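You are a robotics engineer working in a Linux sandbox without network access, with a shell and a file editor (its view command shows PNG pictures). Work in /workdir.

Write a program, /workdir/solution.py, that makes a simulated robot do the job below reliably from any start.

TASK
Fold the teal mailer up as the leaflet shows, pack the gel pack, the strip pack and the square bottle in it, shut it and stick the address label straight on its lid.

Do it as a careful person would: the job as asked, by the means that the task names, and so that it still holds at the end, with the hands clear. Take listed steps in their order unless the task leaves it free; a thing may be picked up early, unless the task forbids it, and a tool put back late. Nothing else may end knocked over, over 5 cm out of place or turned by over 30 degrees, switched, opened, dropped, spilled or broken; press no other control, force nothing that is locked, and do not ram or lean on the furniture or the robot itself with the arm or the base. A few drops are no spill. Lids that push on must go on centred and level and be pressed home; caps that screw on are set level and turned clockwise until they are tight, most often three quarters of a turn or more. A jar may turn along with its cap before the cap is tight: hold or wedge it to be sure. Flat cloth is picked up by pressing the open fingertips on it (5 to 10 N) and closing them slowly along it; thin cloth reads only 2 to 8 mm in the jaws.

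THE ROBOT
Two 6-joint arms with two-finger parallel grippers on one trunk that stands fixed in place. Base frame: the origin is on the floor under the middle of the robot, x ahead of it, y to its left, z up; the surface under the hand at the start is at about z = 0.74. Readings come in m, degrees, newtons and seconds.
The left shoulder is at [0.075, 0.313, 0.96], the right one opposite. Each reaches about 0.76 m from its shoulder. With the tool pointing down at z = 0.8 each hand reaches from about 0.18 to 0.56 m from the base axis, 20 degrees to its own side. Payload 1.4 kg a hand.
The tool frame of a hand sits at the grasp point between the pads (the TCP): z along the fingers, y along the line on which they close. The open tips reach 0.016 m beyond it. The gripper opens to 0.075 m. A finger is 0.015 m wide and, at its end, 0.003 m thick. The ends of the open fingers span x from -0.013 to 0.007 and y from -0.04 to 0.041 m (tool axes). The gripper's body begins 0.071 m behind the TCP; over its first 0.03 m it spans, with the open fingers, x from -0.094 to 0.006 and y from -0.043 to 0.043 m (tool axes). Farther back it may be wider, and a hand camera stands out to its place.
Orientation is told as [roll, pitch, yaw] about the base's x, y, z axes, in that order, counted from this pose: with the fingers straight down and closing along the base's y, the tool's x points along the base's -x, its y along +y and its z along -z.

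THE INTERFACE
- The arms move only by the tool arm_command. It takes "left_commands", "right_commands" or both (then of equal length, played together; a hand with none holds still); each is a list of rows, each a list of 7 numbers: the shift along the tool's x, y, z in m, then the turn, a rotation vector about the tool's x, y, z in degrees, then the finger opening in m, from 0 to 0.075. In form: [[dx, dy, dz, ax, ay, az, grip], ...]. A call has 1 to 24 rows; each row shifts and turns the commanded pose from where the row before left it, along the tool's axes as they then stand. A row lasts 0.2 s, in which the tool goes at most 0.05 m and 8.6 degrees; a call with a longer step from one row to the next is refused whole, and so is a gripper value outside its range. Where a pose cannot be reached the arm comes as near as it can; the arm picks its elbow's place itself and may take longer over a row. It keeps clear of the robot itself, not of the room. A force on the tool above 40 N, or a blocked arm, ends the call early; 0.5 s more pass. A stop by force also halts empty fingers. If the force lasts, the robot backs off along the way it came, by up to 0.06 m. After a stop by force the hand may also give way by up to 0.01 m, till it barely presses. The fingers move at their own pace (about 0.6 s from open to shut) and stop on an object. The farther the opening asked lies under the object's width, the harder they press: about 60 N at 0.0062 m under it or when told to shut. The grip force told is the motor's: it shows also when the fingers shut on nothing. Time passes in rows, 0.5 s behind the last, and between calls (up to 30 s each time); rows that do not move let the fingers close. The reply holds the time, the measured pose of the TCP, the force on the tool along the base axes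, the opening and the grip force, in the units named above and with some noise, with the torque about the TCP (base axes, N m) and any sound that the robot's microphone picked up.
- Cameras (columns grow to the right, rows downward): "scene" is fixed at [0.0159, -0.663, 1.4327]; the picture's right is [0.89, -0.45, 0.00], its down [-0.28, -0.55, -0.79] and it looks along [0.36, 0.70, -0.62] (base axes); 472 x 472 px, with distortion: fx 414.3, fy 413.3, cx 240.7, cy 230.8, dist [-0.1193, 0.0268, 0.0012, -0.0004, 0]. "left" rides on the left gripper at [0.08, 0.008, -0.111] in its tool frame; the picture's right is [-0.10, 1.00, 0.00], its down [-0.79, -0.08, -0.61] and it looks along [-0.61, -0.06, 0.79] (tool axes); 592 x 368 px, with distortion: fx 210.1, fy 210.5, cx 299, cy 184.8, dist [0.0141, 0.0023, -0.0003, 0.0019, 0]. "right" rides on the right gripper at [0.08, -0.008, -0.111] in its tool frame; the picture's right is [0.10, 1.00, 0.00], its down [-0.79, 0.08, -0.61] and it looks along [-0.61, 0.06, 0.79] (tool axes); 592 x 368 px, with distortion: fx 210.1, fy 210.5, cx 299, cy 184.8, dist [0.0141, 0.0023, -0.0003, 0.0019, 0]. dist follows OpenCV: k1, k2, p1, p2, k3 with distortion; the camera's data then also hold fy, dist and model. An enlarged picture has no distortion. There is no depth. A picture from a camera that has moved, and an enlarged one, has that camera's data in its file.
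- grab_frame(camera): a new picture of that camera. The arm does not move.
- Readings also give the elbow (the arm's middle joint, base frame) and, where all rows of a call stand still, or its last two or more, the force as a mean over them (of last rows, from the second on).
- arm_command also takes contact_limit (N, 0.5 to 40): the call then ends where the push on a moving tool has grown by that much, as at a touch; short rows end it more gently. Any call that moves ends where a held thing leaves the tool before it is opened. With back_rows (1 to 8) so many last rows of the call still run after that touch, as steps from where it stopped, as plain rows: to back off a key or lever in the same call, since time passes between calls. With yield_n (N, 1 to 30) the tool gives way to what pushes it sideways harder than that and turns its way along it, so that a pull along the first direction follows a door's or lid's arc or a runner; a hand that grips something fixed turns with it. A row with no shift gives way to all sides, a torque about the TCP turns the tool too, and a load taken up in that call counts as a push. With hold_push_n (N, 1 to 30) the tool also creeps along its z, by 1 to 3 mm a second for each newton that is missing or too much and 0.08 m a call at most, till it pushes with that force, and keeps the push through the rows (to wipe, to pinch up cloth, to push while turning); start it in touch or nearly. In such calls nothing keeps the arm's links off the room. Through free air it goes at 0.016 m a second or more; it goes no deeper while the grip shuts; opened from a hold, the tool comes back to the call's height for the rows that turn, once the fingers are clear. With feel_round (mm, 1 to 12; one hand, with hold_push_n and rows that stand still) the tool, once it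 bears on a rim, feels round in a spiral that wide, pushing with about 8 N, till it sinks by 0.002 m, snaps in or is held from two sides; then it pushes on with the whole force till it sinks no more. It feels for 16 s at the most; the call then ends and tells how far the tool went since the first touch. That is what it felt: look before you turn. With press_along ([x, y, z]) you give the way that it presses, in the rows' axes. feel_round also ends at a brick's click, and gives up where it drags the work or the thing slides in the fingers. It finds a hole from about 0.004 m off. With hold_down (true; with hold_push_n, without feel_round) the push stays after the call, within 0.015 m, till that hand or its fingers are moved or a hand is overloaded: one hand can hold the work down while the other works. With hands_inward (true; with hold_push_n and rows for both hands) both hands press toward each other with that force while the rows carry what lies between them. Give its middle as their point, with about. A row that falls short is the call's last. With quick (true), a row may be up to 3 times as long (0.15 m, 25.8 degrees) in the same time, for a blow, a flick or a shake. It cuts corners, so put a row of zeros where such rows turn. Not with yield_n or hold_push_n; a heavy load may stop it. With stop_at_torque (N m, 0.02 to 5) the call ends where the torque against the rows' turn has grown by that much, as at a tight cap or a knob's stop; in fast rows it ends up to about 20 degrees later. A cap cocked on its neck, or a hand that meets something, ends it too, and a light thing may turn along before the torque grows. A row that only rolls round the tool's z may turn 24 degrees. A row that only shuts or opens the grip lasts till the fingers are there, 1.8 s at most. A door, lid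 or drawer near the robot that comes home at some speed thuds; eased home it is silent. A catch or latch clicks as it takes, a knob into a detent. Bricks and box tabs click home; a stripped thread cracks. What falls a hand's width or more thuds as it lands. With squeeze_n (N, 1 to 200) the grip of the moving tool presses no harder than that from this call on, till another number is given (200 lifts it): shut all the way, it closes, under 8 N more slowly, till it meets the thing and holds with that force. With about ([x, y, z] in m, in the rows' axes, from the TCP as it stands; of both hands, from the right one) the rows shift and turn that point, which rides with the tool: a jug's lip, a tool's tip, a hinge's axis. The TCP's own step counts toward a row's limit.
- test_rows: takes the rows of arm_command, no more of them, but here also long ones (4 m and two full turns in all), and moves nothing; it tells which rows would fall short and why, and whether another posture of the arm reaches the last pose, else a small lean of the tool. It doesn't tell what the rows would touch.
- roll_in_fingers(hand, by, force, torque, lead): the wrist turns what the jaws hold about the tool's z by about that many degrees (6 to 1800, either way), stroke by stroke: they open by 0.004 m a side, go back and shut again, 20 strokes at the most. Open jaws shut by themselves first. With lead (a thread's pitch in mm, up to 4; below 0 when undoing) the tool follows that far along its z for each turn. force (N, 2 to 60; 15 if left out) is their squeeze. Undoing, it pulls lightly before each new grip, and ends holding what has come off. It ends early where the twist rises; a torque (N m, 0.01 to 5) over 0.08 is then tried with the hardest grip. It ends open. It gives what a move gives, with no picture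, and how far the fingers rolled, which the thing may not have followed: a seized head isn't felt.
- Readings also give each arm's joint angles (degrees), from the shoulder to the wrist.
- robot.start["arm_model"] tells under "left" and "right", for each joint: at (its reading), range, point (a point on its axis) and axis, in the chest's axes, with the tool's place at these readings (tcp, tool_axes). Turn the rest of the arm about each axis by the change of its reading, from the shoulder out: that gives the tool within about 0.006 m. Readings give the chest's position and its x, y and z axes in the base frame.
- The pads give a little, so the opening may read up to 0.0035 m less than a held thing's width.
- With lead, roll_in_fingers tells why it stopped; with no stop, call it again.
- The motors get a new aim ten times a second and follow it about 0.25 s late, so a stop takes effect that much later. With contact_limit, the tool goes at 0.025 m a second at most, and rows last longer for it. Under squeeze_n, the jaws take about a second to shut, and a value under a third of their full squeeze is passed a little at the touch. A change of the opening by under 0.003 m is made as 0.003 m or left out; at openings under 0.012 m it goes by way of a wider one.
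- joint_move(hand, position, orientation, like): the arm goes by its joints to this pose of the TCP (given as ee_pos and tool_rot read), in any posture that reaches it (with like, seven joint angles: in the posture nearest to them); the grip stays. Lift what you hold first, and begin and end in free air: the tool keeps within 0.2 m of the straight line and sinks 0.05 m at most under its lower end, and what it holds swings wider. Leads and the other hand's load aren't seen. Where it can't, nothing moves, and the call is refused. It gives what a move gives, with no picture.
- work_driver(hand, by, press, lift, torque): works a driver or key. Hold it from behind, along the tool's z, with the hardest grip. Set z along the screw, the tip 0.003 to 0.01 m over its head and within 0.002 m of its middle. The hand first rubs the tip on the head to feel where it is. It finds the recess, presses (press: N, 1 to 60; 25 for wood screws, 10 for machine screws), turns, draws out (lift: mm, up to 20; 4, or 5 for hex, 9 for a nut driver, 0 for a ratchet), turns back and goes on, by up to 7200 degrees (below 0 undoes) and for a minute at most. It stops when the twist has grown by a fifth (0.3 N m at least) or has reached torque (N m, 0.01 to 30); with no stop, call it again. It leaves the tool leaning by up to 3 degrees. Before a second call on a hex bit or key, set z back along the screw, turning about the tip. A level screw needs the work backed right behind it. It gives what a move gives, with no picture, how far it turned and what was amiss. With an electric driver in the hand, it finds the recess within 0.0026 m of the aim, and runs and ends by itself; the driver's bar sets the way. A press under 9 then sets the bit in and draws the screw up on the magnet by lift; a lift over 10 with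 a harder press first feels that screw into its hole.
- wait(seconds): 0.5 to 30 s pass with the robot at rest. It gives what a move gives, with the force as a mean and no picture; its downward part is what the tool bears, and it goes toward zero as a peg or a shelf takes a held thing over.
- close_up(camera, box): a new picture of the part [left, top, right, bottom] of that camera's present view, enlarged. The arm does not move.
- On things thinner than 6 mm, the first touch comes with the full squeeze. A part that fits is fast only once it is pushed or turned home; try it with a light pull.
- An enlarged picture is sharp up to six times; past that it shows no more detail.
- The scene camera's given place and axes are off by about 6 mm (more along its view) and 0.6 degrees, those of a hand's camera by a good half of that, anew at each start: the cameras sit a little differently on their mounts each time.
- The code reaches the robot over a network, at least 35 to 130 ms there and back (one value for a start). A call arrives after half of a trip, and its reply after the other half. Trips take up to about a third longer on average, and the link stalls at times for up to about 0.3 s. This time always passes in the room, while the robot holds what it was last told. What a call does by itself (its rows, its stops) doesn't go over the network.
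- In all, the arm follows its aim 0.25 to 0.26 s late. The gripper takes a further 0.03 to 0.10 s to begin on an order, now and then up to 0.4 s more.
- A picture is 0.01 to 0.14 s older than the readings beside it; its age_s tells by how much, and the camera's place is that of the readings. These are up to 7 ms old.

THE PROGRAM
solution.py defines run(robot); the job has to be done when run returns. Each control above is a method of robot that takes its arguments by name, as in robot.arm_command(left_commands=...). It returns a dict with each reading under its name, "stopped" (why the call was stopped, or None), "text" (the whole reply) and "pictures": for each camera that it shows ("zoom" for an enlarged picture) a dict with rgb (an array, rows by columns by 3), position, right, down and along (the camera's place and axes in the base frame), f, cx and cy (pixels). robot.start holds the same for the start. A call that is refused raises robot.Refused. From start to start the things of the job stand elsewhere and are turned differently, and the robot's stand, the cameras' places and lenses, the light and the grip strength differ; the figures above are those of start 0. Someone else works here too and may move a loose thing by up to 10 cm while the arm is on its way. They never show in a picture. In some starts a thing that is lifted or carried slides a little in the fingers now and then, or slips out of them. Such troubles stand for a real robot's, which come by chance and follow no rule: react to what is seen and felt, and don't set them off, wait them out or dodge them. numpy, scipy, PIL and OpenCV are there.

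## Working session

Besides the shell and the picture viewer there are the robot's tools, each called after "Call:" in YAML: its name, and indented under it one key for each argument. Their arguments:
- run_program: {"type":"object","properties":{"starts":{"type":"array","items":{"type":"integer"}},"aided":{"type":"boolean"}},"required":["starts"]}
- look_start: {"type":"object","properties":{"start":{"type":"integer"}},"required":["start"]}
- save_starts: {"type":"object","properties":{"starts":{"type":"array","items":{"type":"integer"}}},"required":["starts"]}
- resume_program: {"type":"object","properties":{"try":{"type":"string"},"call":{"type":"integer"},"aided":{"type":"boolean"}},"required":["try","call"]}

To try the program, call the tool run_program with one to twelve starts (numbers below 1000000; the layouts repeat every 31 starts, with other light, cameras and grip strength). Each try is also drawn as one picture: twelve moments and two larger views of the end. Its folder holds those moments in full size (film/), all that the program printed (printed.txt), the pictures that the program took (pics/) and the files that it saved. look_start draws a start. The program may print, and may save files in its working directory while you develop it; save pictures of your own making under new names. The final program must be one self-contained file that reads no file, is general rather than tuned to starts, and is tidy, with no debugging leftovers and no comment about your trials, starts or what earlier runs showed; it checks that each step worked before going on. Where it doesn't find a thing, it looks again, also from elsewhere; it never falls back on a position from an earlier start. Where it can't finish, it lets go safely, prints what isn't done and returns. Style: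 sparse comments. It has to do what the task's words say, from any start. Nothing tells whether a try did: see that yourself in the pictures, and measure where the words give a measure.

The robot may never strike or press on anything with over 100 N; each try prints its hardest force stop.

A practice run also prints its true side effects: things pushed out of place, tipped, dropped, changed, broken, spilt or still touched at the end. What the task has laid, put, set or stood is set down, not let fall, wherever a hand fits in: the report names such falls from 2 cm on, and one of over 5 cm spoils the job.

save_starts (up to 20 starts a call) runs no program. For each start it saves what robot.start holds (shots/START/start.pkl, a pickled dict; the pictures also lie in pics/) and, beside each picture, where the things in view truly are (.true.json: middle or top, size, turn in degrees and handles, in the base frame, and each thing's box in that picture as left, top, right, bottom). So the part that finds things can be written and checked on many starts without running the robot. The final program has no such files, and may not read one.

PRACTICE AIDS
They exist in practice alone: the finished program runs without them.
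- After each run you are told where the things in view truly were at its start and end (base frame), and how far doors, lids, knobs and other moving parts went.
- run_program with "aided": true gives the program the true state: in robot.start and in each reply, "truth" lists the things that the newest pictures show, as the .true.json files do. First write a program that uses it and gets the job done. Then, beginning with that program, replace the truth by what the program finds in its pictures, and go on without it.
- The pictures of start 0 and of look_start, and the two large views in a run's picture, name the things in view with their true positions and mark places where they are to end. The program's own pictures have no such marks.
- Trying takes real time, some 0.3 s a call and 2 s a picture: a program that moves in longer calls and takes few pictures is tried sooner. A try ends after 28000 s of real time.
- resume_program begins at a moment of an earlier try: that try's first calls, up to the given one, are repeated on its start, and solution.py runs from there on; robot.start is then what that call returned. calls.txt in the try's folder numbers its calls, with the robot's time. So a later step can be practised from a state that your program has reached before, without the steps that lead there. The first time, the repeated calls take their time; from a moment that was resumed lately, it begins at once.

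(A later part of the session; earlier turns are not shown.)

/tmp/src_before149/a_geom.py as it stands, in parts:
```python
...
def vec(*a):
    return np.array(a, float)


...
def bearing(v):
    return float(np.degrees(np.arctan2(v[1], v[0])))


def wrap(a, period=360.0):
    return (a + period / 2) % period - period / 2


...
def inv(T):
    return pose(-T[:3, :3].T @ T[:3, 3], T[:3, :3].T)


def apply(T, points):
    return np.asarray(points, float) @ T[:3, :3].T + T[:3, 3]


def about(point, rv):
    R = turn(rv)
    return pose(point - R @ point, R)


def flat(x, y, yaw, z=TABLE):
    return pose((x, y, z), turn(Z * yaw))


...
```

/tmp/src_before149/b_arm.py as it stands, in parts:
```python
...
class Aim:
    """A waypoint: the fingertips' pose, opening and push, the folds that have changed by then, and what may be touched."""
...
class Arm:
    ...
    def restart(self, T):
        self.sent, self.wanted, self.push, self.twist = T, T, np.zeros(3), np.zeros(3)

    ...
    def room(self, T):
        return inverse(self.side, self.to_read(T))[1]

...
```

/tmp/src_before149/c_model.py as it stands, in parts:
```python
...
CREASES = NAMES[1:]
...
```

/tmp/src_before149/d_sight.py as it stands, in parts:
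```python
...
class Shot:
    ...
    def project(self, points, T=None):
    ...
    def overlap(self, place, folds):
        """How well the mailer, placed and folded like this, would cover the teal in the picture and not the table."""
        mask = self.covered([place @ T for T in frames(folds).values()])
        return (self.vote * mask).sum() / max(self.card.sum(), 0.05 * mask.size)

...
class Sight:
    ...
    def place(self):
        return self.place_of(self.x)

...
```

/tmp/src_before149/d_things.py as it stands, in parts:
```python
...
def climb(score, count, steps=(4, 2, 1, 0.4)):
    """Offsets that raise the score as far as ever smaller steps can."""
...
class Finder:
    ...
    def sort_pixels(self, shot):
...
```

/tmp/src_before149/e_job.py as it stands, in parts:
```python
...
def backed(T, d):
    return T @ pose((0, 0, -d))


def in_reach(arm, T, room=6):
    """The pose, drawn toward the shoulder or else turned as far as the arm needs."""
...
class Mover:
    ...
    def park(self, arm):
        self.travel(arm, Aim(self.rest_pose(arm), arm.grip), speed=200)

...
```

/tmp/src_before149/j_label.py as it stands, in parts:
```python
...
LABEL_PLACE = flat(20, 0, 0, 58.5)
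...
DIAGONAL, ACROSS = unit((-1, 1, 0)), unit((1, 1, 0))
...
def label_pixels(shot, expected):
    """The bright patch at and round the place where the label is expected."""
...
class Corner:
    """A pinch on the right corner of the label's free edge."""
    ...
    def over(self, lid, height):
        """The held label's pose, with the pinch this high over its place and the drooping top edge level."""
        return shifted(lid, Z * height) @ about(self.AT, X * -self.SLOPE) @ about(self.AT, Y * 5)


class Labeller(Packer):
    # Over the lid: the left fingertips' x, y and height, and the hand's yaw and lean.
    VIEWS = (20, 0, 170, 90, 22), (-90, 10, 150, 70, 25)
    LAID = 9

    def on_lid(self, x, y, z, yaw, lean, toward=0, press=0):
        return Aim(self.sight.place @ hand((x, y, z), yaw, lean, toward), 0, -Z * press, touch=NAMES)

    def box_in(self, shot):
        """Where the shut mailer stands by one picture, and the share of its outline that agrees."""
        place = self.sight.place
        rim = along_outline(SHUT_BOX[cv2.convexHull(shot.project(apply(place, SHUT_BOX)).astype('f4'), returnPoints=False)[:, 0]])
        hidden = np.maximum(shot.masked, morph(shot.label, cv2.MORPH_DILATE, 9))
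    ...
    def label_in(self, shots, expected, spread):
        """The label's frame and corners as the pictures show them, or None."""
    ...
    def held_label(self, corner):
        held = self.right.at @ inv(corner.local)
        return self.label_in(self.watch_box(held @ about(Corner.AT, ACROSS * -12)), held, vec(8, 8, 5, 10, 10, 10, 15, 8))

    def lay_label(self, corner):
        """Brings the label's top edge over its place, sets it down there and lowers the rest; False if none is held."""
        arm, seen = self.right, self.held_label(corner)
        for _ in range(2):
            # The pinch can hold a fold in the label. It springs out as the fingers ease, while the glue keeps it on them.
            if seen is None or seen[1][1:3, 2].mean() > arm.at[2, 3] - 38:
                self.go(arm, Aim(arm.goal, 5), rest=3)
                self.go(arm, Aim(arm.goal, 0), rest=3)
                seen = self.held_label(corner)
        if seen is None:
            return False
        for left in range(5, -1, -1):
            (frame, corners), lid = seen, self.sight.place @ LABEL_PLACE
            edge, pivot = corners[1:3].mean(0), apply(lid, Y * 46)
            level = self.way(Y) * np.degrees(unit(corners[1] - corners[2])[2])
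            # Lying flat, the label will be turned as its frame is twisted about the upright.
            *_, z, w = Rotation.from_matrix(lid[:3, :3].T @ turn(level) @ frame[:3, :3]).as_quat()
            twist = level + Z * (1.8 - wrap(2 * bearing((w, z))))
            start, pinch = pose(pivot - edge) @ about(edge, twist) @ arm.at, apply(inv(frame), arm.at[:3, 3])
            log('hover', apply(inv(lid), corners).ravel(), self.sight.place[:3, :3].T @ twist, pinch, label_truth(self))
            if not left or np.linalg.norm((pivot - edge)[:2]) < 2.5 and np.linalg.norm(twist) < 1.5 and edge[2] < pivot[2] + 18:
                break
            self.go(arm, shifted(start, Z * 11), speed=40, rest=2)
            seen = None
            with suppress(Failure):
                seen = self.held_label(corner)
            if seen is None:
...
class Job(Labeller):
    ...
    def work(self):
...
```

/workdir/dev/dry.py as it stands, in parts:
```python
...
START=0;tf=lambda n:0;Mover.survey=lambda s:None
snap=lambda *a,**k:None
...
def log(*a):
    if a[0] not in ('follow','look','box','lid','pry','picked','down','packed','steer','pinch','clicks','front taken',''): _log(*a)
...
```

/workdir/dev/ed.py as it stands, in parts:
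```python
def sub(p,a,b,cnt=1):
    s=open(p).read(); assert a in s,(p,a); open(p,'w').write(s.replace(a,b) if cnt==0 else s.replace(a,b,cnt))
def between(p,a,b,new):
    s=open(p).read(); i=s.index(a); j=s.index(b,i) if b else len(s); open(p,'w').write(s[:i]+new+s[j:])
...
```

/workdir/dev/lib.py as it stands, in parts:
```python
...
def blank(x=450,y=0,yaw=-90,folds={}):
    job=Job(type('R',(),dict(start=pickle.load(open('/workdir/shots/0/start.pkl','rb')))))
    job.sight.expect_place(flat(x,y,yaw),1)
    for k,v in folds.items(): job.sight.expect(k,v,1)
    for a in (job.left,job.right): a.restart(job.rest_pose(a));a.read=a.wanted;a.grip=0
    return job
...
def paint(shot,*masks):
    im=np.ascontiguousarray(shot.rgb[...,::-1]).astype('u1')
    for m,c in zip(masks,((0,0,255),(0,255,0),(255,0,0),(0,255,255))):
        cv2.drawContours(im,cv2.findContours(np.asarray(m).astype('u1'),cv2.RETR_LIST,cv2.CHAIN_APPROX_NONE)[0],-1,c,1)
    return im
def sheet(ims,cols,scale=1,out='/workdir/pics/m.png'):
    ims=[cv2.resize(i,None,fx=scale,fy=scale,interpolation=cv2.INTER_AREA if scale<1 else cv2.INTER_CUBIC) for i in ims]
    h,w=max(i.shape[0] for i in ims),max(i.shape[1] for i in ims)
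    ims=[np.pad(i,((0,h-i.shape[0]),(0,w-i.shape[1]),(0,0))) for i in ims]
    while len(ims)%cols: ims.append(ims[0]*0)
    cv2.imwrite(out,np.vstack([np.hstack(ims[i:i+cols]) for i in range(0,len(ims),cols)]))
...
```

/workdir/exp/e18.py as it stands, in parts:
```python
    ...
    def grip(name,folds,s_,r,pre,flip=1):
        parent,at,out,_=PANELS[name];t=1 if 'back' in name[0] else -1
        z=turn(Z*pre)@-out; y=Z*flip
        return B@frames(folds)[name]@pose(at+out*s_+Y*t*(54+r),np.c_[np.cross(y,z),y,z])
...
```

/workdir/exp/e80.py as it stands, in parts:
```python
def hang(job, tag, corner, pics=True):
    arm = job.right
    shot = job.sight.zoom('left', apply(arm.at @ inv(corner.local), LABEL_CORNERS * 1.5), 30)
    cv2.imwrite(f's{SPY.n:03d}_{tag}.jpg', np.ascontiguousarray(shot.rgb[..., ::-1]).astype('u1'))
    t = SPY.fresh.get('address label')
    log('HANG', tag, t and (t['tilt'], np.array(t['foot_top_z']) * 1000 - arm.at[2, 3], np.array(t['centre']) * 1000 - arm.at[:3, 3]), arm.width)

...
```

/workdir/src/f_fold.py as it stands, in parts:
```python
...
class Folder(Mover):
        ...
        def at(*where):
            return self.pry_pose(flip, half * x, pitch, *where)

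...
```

```bash
cd /workdir; for r in runs/149_*; do echo "$r $(grep 'plan labelling' $r/log.txt | tail -1 | cut -c20-42) $(grep room $r/log.txt | head -1)"; grep HANG $r/log.txt | sed 's/array//g' | cut -c1-110; done
```

```text
runs/149_start1017  [ -1. -16.  32.] [ 6.  [47] room 25.14
[46] HANG peeled (39, ([-19.4,  40.6]), ([21. , 34.9, 10.6])) 0.3
[51] HANG ease0 (39, ([-48.5,  16.5]), ([ 21.4,  36.1, -16.5])) 0.3
[56] HANG ease1 (38, ([-48.,  16.]), ([ 22.1,  37.1, -16. ])) 0.3
[60] HANG ease2 (44, ([-53.5,  18.5]), ([ 18.8,  38.1, -17.5])) 0.3
runs/149_start1025  [-1.  5. 32.] [ 7. 60. [46] room 54.14
[45] HANG peeled (42, ([-49.4,  14.6]), ([ 30.3,  41.7, -17.4])) 0.2
[50] HANG ease0 (42, ([-49.2,  14.8]), ([ 31.2,  42.1, -17.2])) 0.2
[55] HANG ease1 (42, ([-50.3,  13.7]), ([ 31.5,  41.5, -18.3])) 0.2
[59] HANG ease2 (42, ([-50.1,  13.9]), ([ 31.8,  41. , -18.1])) 0.2
runs/149_start133  [-1.  5. 32.] [31. 60. [47] room 53.88
[46] HANG peeled (31, ([-41.,   9.]), ([ 23.8,  40.2, -16. ])) 0.0
[51] HANG ease0 (41, ([-50.9,  14.1]), ([ 21.6,  40.3, -17.9])) 0.0
[56] HANG ease1 (41, ([-50.7,  13.3]), ([ 22.7,  41.3, -18.7])) 0.0
[60] HANG ease2 (41, ([-51.,  13.]), ([ 22.2,  41.3, -19. ])) 0.0
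runs/149_start149  [ -1. -14.  32.] [ 6.  [47] room 27.99
[46] HANG peeled (39, ([-19.4,  40.6]), ([22.9, 33.1, 10.6])) 0.2
[51] HANG ease0 (33, ([-44.4,  14.6]), ([ 23.3,  36.3, -15.4])) 0.2
[56] HANG ease1 (41, ([-51.,  18.]), ([ 22.2,  36.3, -17. ])) 0.2
[60] HANG ease2 (34, ([-45.1,  14.9]), ([ 23.3,  36.7, -15.1])) 0.2
runs/149_start2  [-1.  5. 32.] [ 7. 60. [46] room 54.13
[45] HANG peeled (42, ([-47.5,  15.5]), ([ 27.5,  41.7, -16.5])) 0.3
[50] HANG ease0 (42, ([-47.8,  16.2]), ([ 28.3,  41.9, -15.8])) 0.0
[55] HANG ease1 (42, ([-48.7,  15.3]), ([ 29.4,  42.4, -16.7])) 0.3
[59] HANG ease2 (42, ([-49.6,  15.4]), ([ 27.5,  45.1, -17.6])) 0.3
runs/149_start25  [ -1. -15.  32.] [ 6.  [47] room 26.0
[46] HANG peeled (38, ([-19.4,  39.6]), ([21.2, 35.3, 10.6])) 0.4
[51] HANG ease0 (41, ([-50.4,  18.6]), ([ 20.6,  38. , -15.4])) 0.4
[56] HANG ease1 (40, ([-50.8,  19.2]), ([ 19.7,  40.5, -15.8])) 0.4
[60] HANG ease2 (44, ([-53.4,  21.6]), ([ 18.3,  41.4, -16.4])) 0.4
runs/149_start33  [-1.  5. 32.] [ 7. 60. [46] room 54.17
[45] HANG peeled (42, ([-48.2,  15.8]), ([ 27.5,  40. , -16.2])) 0.1
[50] HANG ease0 (42, ([-49.6,  15.4]), ([ 28. ,  40.1, -16.6])) 0.1
[55] HANG ease1 (42, ([-49.1,  14.9]), ([ 28.3,  40.3, -17.1])) 0.3
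[59] HANG ease2 (41, ([-48.5,  14.5]), ([ 28.1,  41. , -17.5])) 0.3
runs/149_start40  [-1.  5. 32.] [31. 60. [47] room 54.06
[46] HANG peeled (42, ([-50.4,  13.6]), ([ 21.9,  38. , -18.4])) 0.0
[51] HANG ease0 (42, ([-50.8,  13.2]), ([ 22.9,  38.4, -18.8])) 0.0
[56] HANG ease1 (41, ([-51.,  13.]), ([ 23.5,  40. , -19. ])) 0.0
[60] HANG ease2 (41, ([-50.5,  12.5]), ([ 22.4,  40.4, -19.5])) 0.0
runs/149_start56  [ -1. -14.  32.] [ 6.  [47] room 28.4
[46] HANG peeled (43, ([-20.7,  44.3]), ([20.4, 32.9, 11.3])) 0.1
[51] HANG ease0 (45, ([-54.5,  20.5]), ([ 19.4,  35.6, -17.5])) 0.1
[56] HANG ease1 (43, ([-52.9,  19.1]), ([ 21.4,  35.5, -16.9])) 0.1
[60] HANG ease2 (50, ([-58.3,  21.7]), ([ 17.9,  36.9, -18.3])) 0.1
runs/149_start64  [-1.  5. 32.] [ 6. 60. [46] room 54.26
[45] HANG peeled (42, ([-48.7,  14.3]), ([ 29. ,  40.5, -16.7])) 0.2
[50] HANG ease0 (42, ([-48.4,  14.6]), ([ 29.1,  40.9, -17.4])) 0.2
[55] HANG ease1 (42, ([-49.7,  14.3]), ([ 30.2,  41.6, -17.7])) 0.2
[59] HANG ease2 (41, ([-49.9,  14.1]), ([ 30.5,  41.9, -17.9])) 0.2
runs/149_start71  [-1.  5. 32.] [31. 60. [47] room 53.96
[46] HANG peeled (42, ([-51.1,  12.9]), ([ 22.4,  37.9, -19.1])) 0.0
[51] HANG ease0 (42, ([-51.2,  12.8]), ([ 23.3,  39.1, -19.2])) 0.0
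[56] HANG ease1 (42, ([-51.3,  12.7]), ([ 24.2,  40. , -19.3])) 0.0
[60] HANG ease2 (42, ([-53.1,  10.9]), ([ 26.6,  39.6, -21.1])) 0.0
runs/149_start9  [-1.  5. 32.] [31. 60. [47] room 53.96
[46] HANG peeled (41, ([-50.,  13.]), ([ 22. ,  39.9, -19. ])) 0.0
[51] HANG ease0 (42, ([-51.3,  12.7]), ([ 23. ,  39.6, -19.3])) 0.0
[56] HANG ease1 (42, ([-50.8,  13.2]), ([ 23.7,  40. , -18.8])) 0.0
[60] HANG ease2 (42, ([-51.8,  12.2]), ([ 24.1,  41.3, -19.8])) 0.0
```

```bash
cd /workdir; cat > /tmp/off25.py <<'E'
exec(open('/workdir/dev/lib.py').read())
import json
def load(job,f):
    p=json.load(open(f[:-4]+'.json')); p['rgb']=cv2.imread(f)[...,::-1]
    s=Shot('left',p,job.body); return s
job=blank(373,-10,-90,{n:90 for n in CREASES})
corner=Corner(-1,5,32)
hover=corner.over(job.sight.place@LABEL_PLACE,75)@corner.local
job.right.read=hover; job.right.restart(hover); job.right.width=0
held=hover@inv(corner.local)
def pair(a,b):
    shots=[]
    for n in (a,b):
        s=load(job,f'runs/148_start1025/pics/{n}_zoom.png')
        job.left.read=s.given@inv(job.sight.mount['left']); job.left.width=0
        s.hands={arm.name:(arm.read,arm.width) for arm in (job.left,job.right)}
        P=job.sight.place
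        for it in range(3):
            job.finder.sort_pixels(s); s.label=label_pixels(s,held@about(Corner.AT,ACROSS*-12))
            if it==0:
                d=climb(lambda d:s.overlap(P@flat(*d*(6,6,3),0),job.sight.folds),3,(4,2,1)); place=P@flat(*d*(6,6,3),0); share=0
            else: place,share=job.box_in(s)
            s.T=P@inv(place)@s.T
        shots.append(s); print('box',round(share,2))
    return shots
if __name__=='__main__':
    ims=[]
    for a,b in ((570,572),(576,578)):
        shots=pair(a,b)
        seen=job.label_in(shots,held,vec(8,8,5,10,10,10,15,8))
        for s in shots:
            im=paint(s,s.label,s.masked>0.5)
            if seen: cv2.polylines(im,[s.project(seen[1]).astype('i4')],True,(255,0,255),2)
            ims.append(im)
        if seen: print(apply(inv(job.sight.place@LABEL_PLACE),seen[1]), 'drop', hover[2,3]-seen[1][1:3,2].mean())
    sheet(ims,2,0.9)
E
rm -f pics/m.png; python3 /tmp/off25.py
```

```text
box 0.6
box 0.86
label 0 0.37 [ 8.  -2.9  0.7 -2.6  0.2 -1.3 11.3  4. ]
label -15 0.4 [ 6.1 -3.8 -0.4 -2.  -3.1  6.9 10.   4.3]
label 15 0.25 [ 5.7 -1.3  2.4 -3.3  2.1 -3.   8.4  2.4]
label -30 0.26 [ 0.8  0.8  0.3 -5.3  1.3  0.4 19.9 -2.7]
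label 30 0.23 [ 3.6 -4.5  3.   0.   3.2 -1.9 -1.   3.4]
box 0.56
box 0.74
label 0 0.49 [  0.4   2.6   6.3 -29.6   1.1  -3.4  27.7   0.9]
label -15 0.5 [ -2.7   0.5   3.2 -23.5  -5.8  -3.   33.2   0.3]
label 15 0.45 [  6.3   4.8   8.3 -32.6   6.5  -8.   20.6   2. ]
label -30 0.54 [ -2.9  -2.3   3.2 -17.  -12.1   0.1  37.1   1.6]
label 30 0.39 [ 14.8   0.2  10.2 -33.2  15.9   0.9   8.5   3.8]
```

View /workdir/pics/m.png

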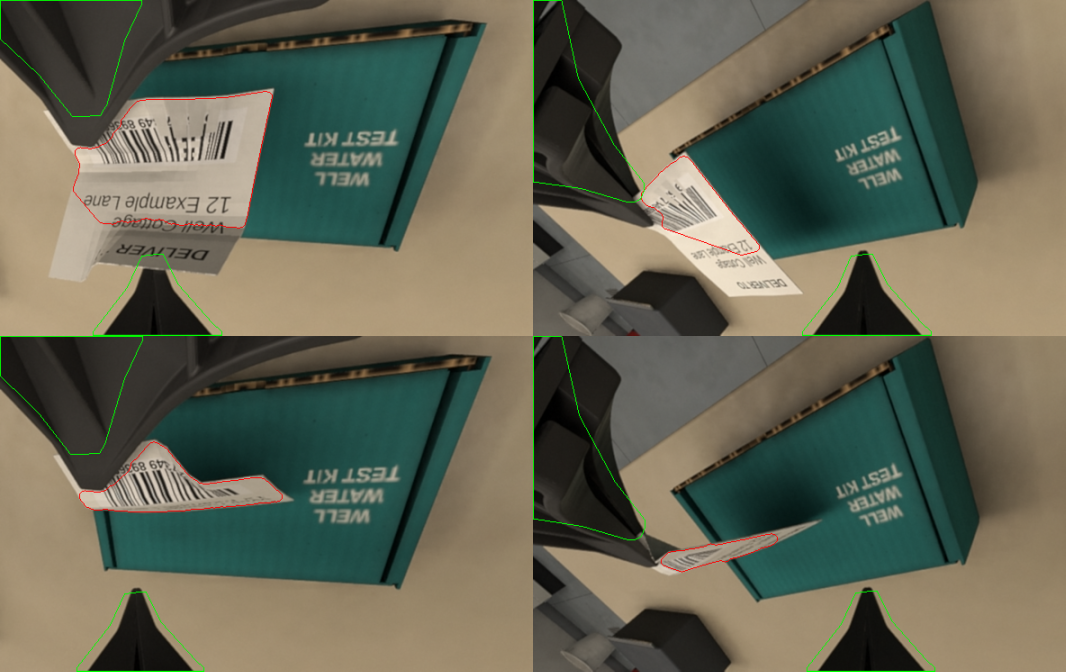

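```bash
cd /workdir; cat > /tmp/e.py <<'E'
exec(open('/workdir/dev/ed.py').read())
J='/workdir/src/j_label.py'
between(J,'''    def lay_label(self''','''        if seen is None:
            return False
''','''    def hang(self, seen):
        """How far the label's top edge hangs below the pinch."""
        return self.right.at[2, 3] - seen[1][1:3, 2].mean()

    def ease_pinch(self, corner):
        """Lets a fold spring out of the pinch; the label hangs straight down meanwhile, and its glue keeps it on a finger."""
        arm, hover = self.right, self.right.goal
        higher = corner.over(self.sight.place @ LABEL_PLACE, 110)
        steep = [higher @ about(Corner.AT, X * -angle) @ corner.local for angle in range(38, -1, -2)]
        self.park(self.left)
        self.go(arm, next((T for T in steep if arm.room(T) > 3), hover), speed=80, rest=2)
        self.go(arm, Aim(arm.goal, 5), rest=3)
        self.go(arm, Aim(arm.goal, 0), rest=3)
        self.go(arm, hover, speed=80, rest=2)

    def lay_label(self, corner):
        """Brings the label's top edge over its place, sets it down there and lowers the rest; False if none is held."""
        arm, seen = self.right, self.held_label(corner)
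        for _ in range(3):
            log('hang', seen and self.hang(seen))
            if seen is None or not 38 < self.hang(seen) < self.EDGE_ON:
                self.ease_pinch(corner)
                seen = self.held_label(corner) or seen
''')
sub(J,'''            twist = level + Z * (1.8 - wrap(2 * bearing((w, z))))
''','''            twist = (level + Z * (1.8 - wrap(2 * bearing((w, z))))) * (self.hang(seen) < self.EDGE_ON)
''')
sub(J,'''    LAID = 9
''','''    # The pinch's height once the label is laid, and the hang at which the views show too little of how it is turned.
    LAID, EDGE_ON = 9, 67
''')
E
python3 /tmp/e.py; grep -h "\] hover" runs/1{35,36,44,45,46}_*/log.txt | sed 's/[][]/ /g' | awk '{print int(($5+$14)/2-($8+$11)/2)}' | sort -n | uniq -c | tr '\n' ';'
cat > exp/e81.py <<'E'
WHERE = {0: ('lid', 'lift'), 1: ('side', 'lift'), 2: ('side', 'under'), 3: ('lid', 'under'), 4: ('side', 'carry'), 5: ('lid', 'carry'),
         6: ('side', 'set_tray'), 7: ('lid', 'lift_to_lid')}.get(START % 1000 - 200)
DONE = []
def slip(job, holder):
    DONE.append(1); T = holder.goal; log('SLIP', WHERE)
    job.go(holder, Aim(T, 22), rest=2)
    job.go(holder, Aim(in_reach(holder, backed(T, 40 if WHERE[1] in ('carry', 'set_tray') and WHERE[0] == 'side' else 75 if WHERE[0] == 'lid' else 0)), 22), Aim(in_reach(holder, backed(T, 40 if WHERE[1] in ('carry', 'set_tray') and WHERE[0] == 'side' else 75 if WHERE[0] == 'lid' else 0)), 0), rest=3)
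    snap(job, 'slipped', ('scene',), arm=holder)
_go = Mover.go
def go(self, arm, *path, **k):
    import sys
    r = _go(self, arm, *path, **k)
    f = sys._getframe(1); who = f.f_code.co_name
    if WHERE and not DONE and self.grip and (self.grip.name == 'lid') == (WHERE[0] == 'lid'):
        holder = self.left if WHERE[0] == 'lid' else self.right
        if who == 'raise_strip' and (WHERE[1] == 'lift' and arm is holder and k.get('rest') == 1 or WHERE[1] == 'under' and arm is not holder and k.get('speed') == 80): slip(self, holder)
        elif who == 'carry' and len(path) == 2 and (WHERE[1] == 'carry' and f.f_back.f_code.co_name == 'fold_side' or WHERE[1] == f.f_back.f_code.co_name): slip(self, holder)
        elif who == 'let_go' and WHERE[1] == f.f_back.f_code.co_name and len(path) == 1: slip(self, holder)
    return r
Mover.go = go
def experiment(job):
    job.work()
E
timeout 500 python3 dev/dry.py exp/e60.py 8 2>&1 | tail -8 | cut -c1-200
```

```text
      2 42;      3 43;     11 44;      4 45;      3 46;      1 48;      1 56;      4 57;     10 58;     19 59;     16 60;      6 61;      2 63;      2 64;      2 65;      2 66;      2 73;  File "<string>", line 1910, in fold_sides
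  File "<string>", line 1888, in fold_side
  File "<string>", line 1850, in carry
  File "<string>", line 1667, in regain
Failure: the mailer cannot be taken again

Stopped: the mailer cannot be taken again. Not done: fold the side walls, pack, fold the lid in, see that it is shut, stick the label straight.
robot time 445 cpu 39.5
```

```bash
cd /workdir && cat dev/dry.py && cat exp/e81.py && wc -l src/*.py
```

```text
"""dry.py exp/eN.py state.pkl : runs an experiment with a perfect fake robot"""
import sys,time,traceback
exec(open('/workdir/dev/lib.py').read())
job=offline(sys.argv[2]) if sys.argv[2].endswith("pkl") else layout(int(sys.argv[2])) if sys.argv[2].isdigit() else blank(*eval(sys.argv[2]))
class Fake:
    start=job.robot.start; Refused=RuntimeError; t=0; truth={}; n=0; last=start
    def arm_command(self,**k): Fake.t+=.6+.2*len(k.get('left_commands') or k.get('right_commands')); return dict(stopped=None,text='')
    def wait(self,seconds): Fake.t+=seconds
    def joint_move(self,**k): return dict(stopped=None,text='')
    def grab_frame(self,camera): return self.start
    def close_up(self,camera,box): return dict(pictures=dict(zoom=self.start['pictures'][camera]))
SPY=job.robot=job.body.robot=job.sight.robot=Fake()
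WIDTH=[4]
Packer.spot=lambda s,n:True
Packer.shows_inside=lambda s,n:True
Packer.holds=lambda s,n:s.left.grip<8
Packer.slid_in_hand=lambda s,n,f:0
Labeller.box_in=lambda s,shot:(s.sight.place,1)
_la=[85]
Labeller.lid_angle=lambda s,shots:_la.pop(0) if _la else 95
Labeller.label_in=lambda s,shots,T,spread:(T,apply(T,drooping(LABEL_CORNERS,12*(spread[6]>2),0)))
_find=Mover.find
Mover.find=lambda s,n,shots,near=None:True
def _sort(s,shot): shot.kinds={'white':shot.card>2}; shot.masked=shot.card*0
Finder.sort_pixels=_sort
_pry=Folder.pry_front
def _p(s,*a):
    WIDTH[0]=70; _pry(s,*a); WIDTH[0]=4
Folder.pry_front=_p
def _note(self,r):
    self.clicks+=1
    for a in (self.left,self.right): a.read=a.wanted; a.width=a.grip if a.grip>8 else WIDTH[0]
    return r
Body.note=_note
Sight.fit=lambda self,*a,**k:1
Shot.overlap=lambda self,place,folds:-abs(folds["front"]-52)+(folds.get(("outer",1),0)+folds.get(("outer",-1),0))/1000
_move=Body.move
def _mv(self,paths,*aa,**k):
    if '-v' in sys.argv:
        n=max(map(len,paths.values()))
        sc=[{a:(lambda m:m if isinstance(m,Aim) else Aim(m))(p[min(i,len(p)-1)]) for a,p in paths.items()} for i in range(n)]
        for s in sc:
            for a,m in s.items():
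                if m.grip is None: s[a]=Aim(m.T,a.grip,m.push,m.folds)
        print('   move',sys._getframe(1).f_back.f_lineno,[a.name for a in paths],job.room(sc).min(0).round())
    return _move(self,paths,*aa,**k)
Body.move=_mv
exec('def why'+open('/workdir/dev/devtools.py').read().split('def why')[1].split('#END')[0])
exec('def nm'+open('/workdir/dev/devtools.py').read().split('def nm')[1].split('\n')[0])
START=0;tf=lambda n:0;Mover.survey=lambda s:None
snap=lambda *a,**k:None
label_truth=keep_shots=off=err=truth_line=state=wrench=ang=lambda *a,**k:''
def true_things(job,edge): job.edge=edge
tab=lambda *a:None;in_box=lambda:''
def save(job,tag):
    d={k:('Pinch',v.name,v.flip,v.along,v.radius,v.slant) if isinstance(v,Pinch) else v for k,v in vars(job).items() if k not in ('robot','body','left','right','sight','cards','finder')}
    pickle.dump(dict(n=0,job=d,left=vars(job.left),right=vars(job.right),x=job.sight.x,P=job.sight.P,mount=job.sight.mount),open(f'/tmp/dry_{tag}.pkl','wb'))
_log=log
def log(*a):
    if a[0] not in ('follow','look','box','lid','pry','picked','down','packed','steer','pinch','clicks','front taken',''): _log(*a)
exec(open(sys.argv[1]).read())
t0=time.time()
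try: experiment(job)
finally: print('robot time',round(Fake.t),'cpu',round(time.time()-t0,1))
WHERE = {0: ('lid', 'lift'), 1: ('side', 'lift'), 2: ('side', 'under'), 3: ('lid', 'under'), 4: ('side', 'carry'), 5: ('lid', 'carry'),
         6: ('side', 'set_tray'), 7: ('lid', 'lift_to_lid')}.get(START % 1000 - 200)
DONE = []
def slip(job, holder):
    DONE.append(1); T = holder.goal; log('SLIP', WHERE)
    job.go(holder, Aim(T, 22), rest=2)
    job.go(holder, Aim(in_reach(holder, backed(T, 40 if WHERE[1] in ('carry', 'set_tray') and WHERE[0] == 'side' else 75 if WHERE[0] == 'lid' else 0)), 22), Aim(in_reach(holder, backed(T, 40 if WHERE[1] in ('carry', 'set_tray') and WHERE[0] == 'side' else 75 if WHERE[0] == 'lid' else 0)), 0), rest=3)
    snap(job, 'slipped', ('scene',), arm=holder)
_go = Mover.go
def go(self, arm, *path, **k):
    import sys
    r = _go(self, arm, *path, **k)
    f = sys._getframe(1); who = f.f_code.co_name
    if WHERE and not DONE and self.grip and (self.grip.name == 'lid') == (WHERE[0] == 'lid'):
        holder = self.left if WHERE[0] == 'lid' else self.right
        if who == 'raise_strip' and (WHERE[1] == 'lift' and arm is holder and k.get('rest') == 1 or WHERE[1] == 'under' and arm is not holder and k.get('speed') == 80): slip(self, holder)
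        elif who == 'carry' and len(path) == 2 and (WHERE[1] == 'carry' and f.f_back.f_code.co_name == 'fold_side' or WHERE[1] == f.f_back.f_code.co_name): slip(self, holder)
        elif who == 'let_go' and WHERE[1] == f.f_back.f_code.co_name and len(path) == 1: slip(self, holder)
    return r
Mover.go = go
def experiment(job):
    job.work()
    93 src/a_geom.py
   225 src/b_arm.py
    75 src/c_model.py
   122 src/c_room.py
   300 src/d_sight.py
   168 src/d_things.py
   256 src/e_job.py
   680 src/f_fold.py
   183 src/g_lid.py
   279 src/h_pack.py
   446 src/j_label.py
  2827 total
```

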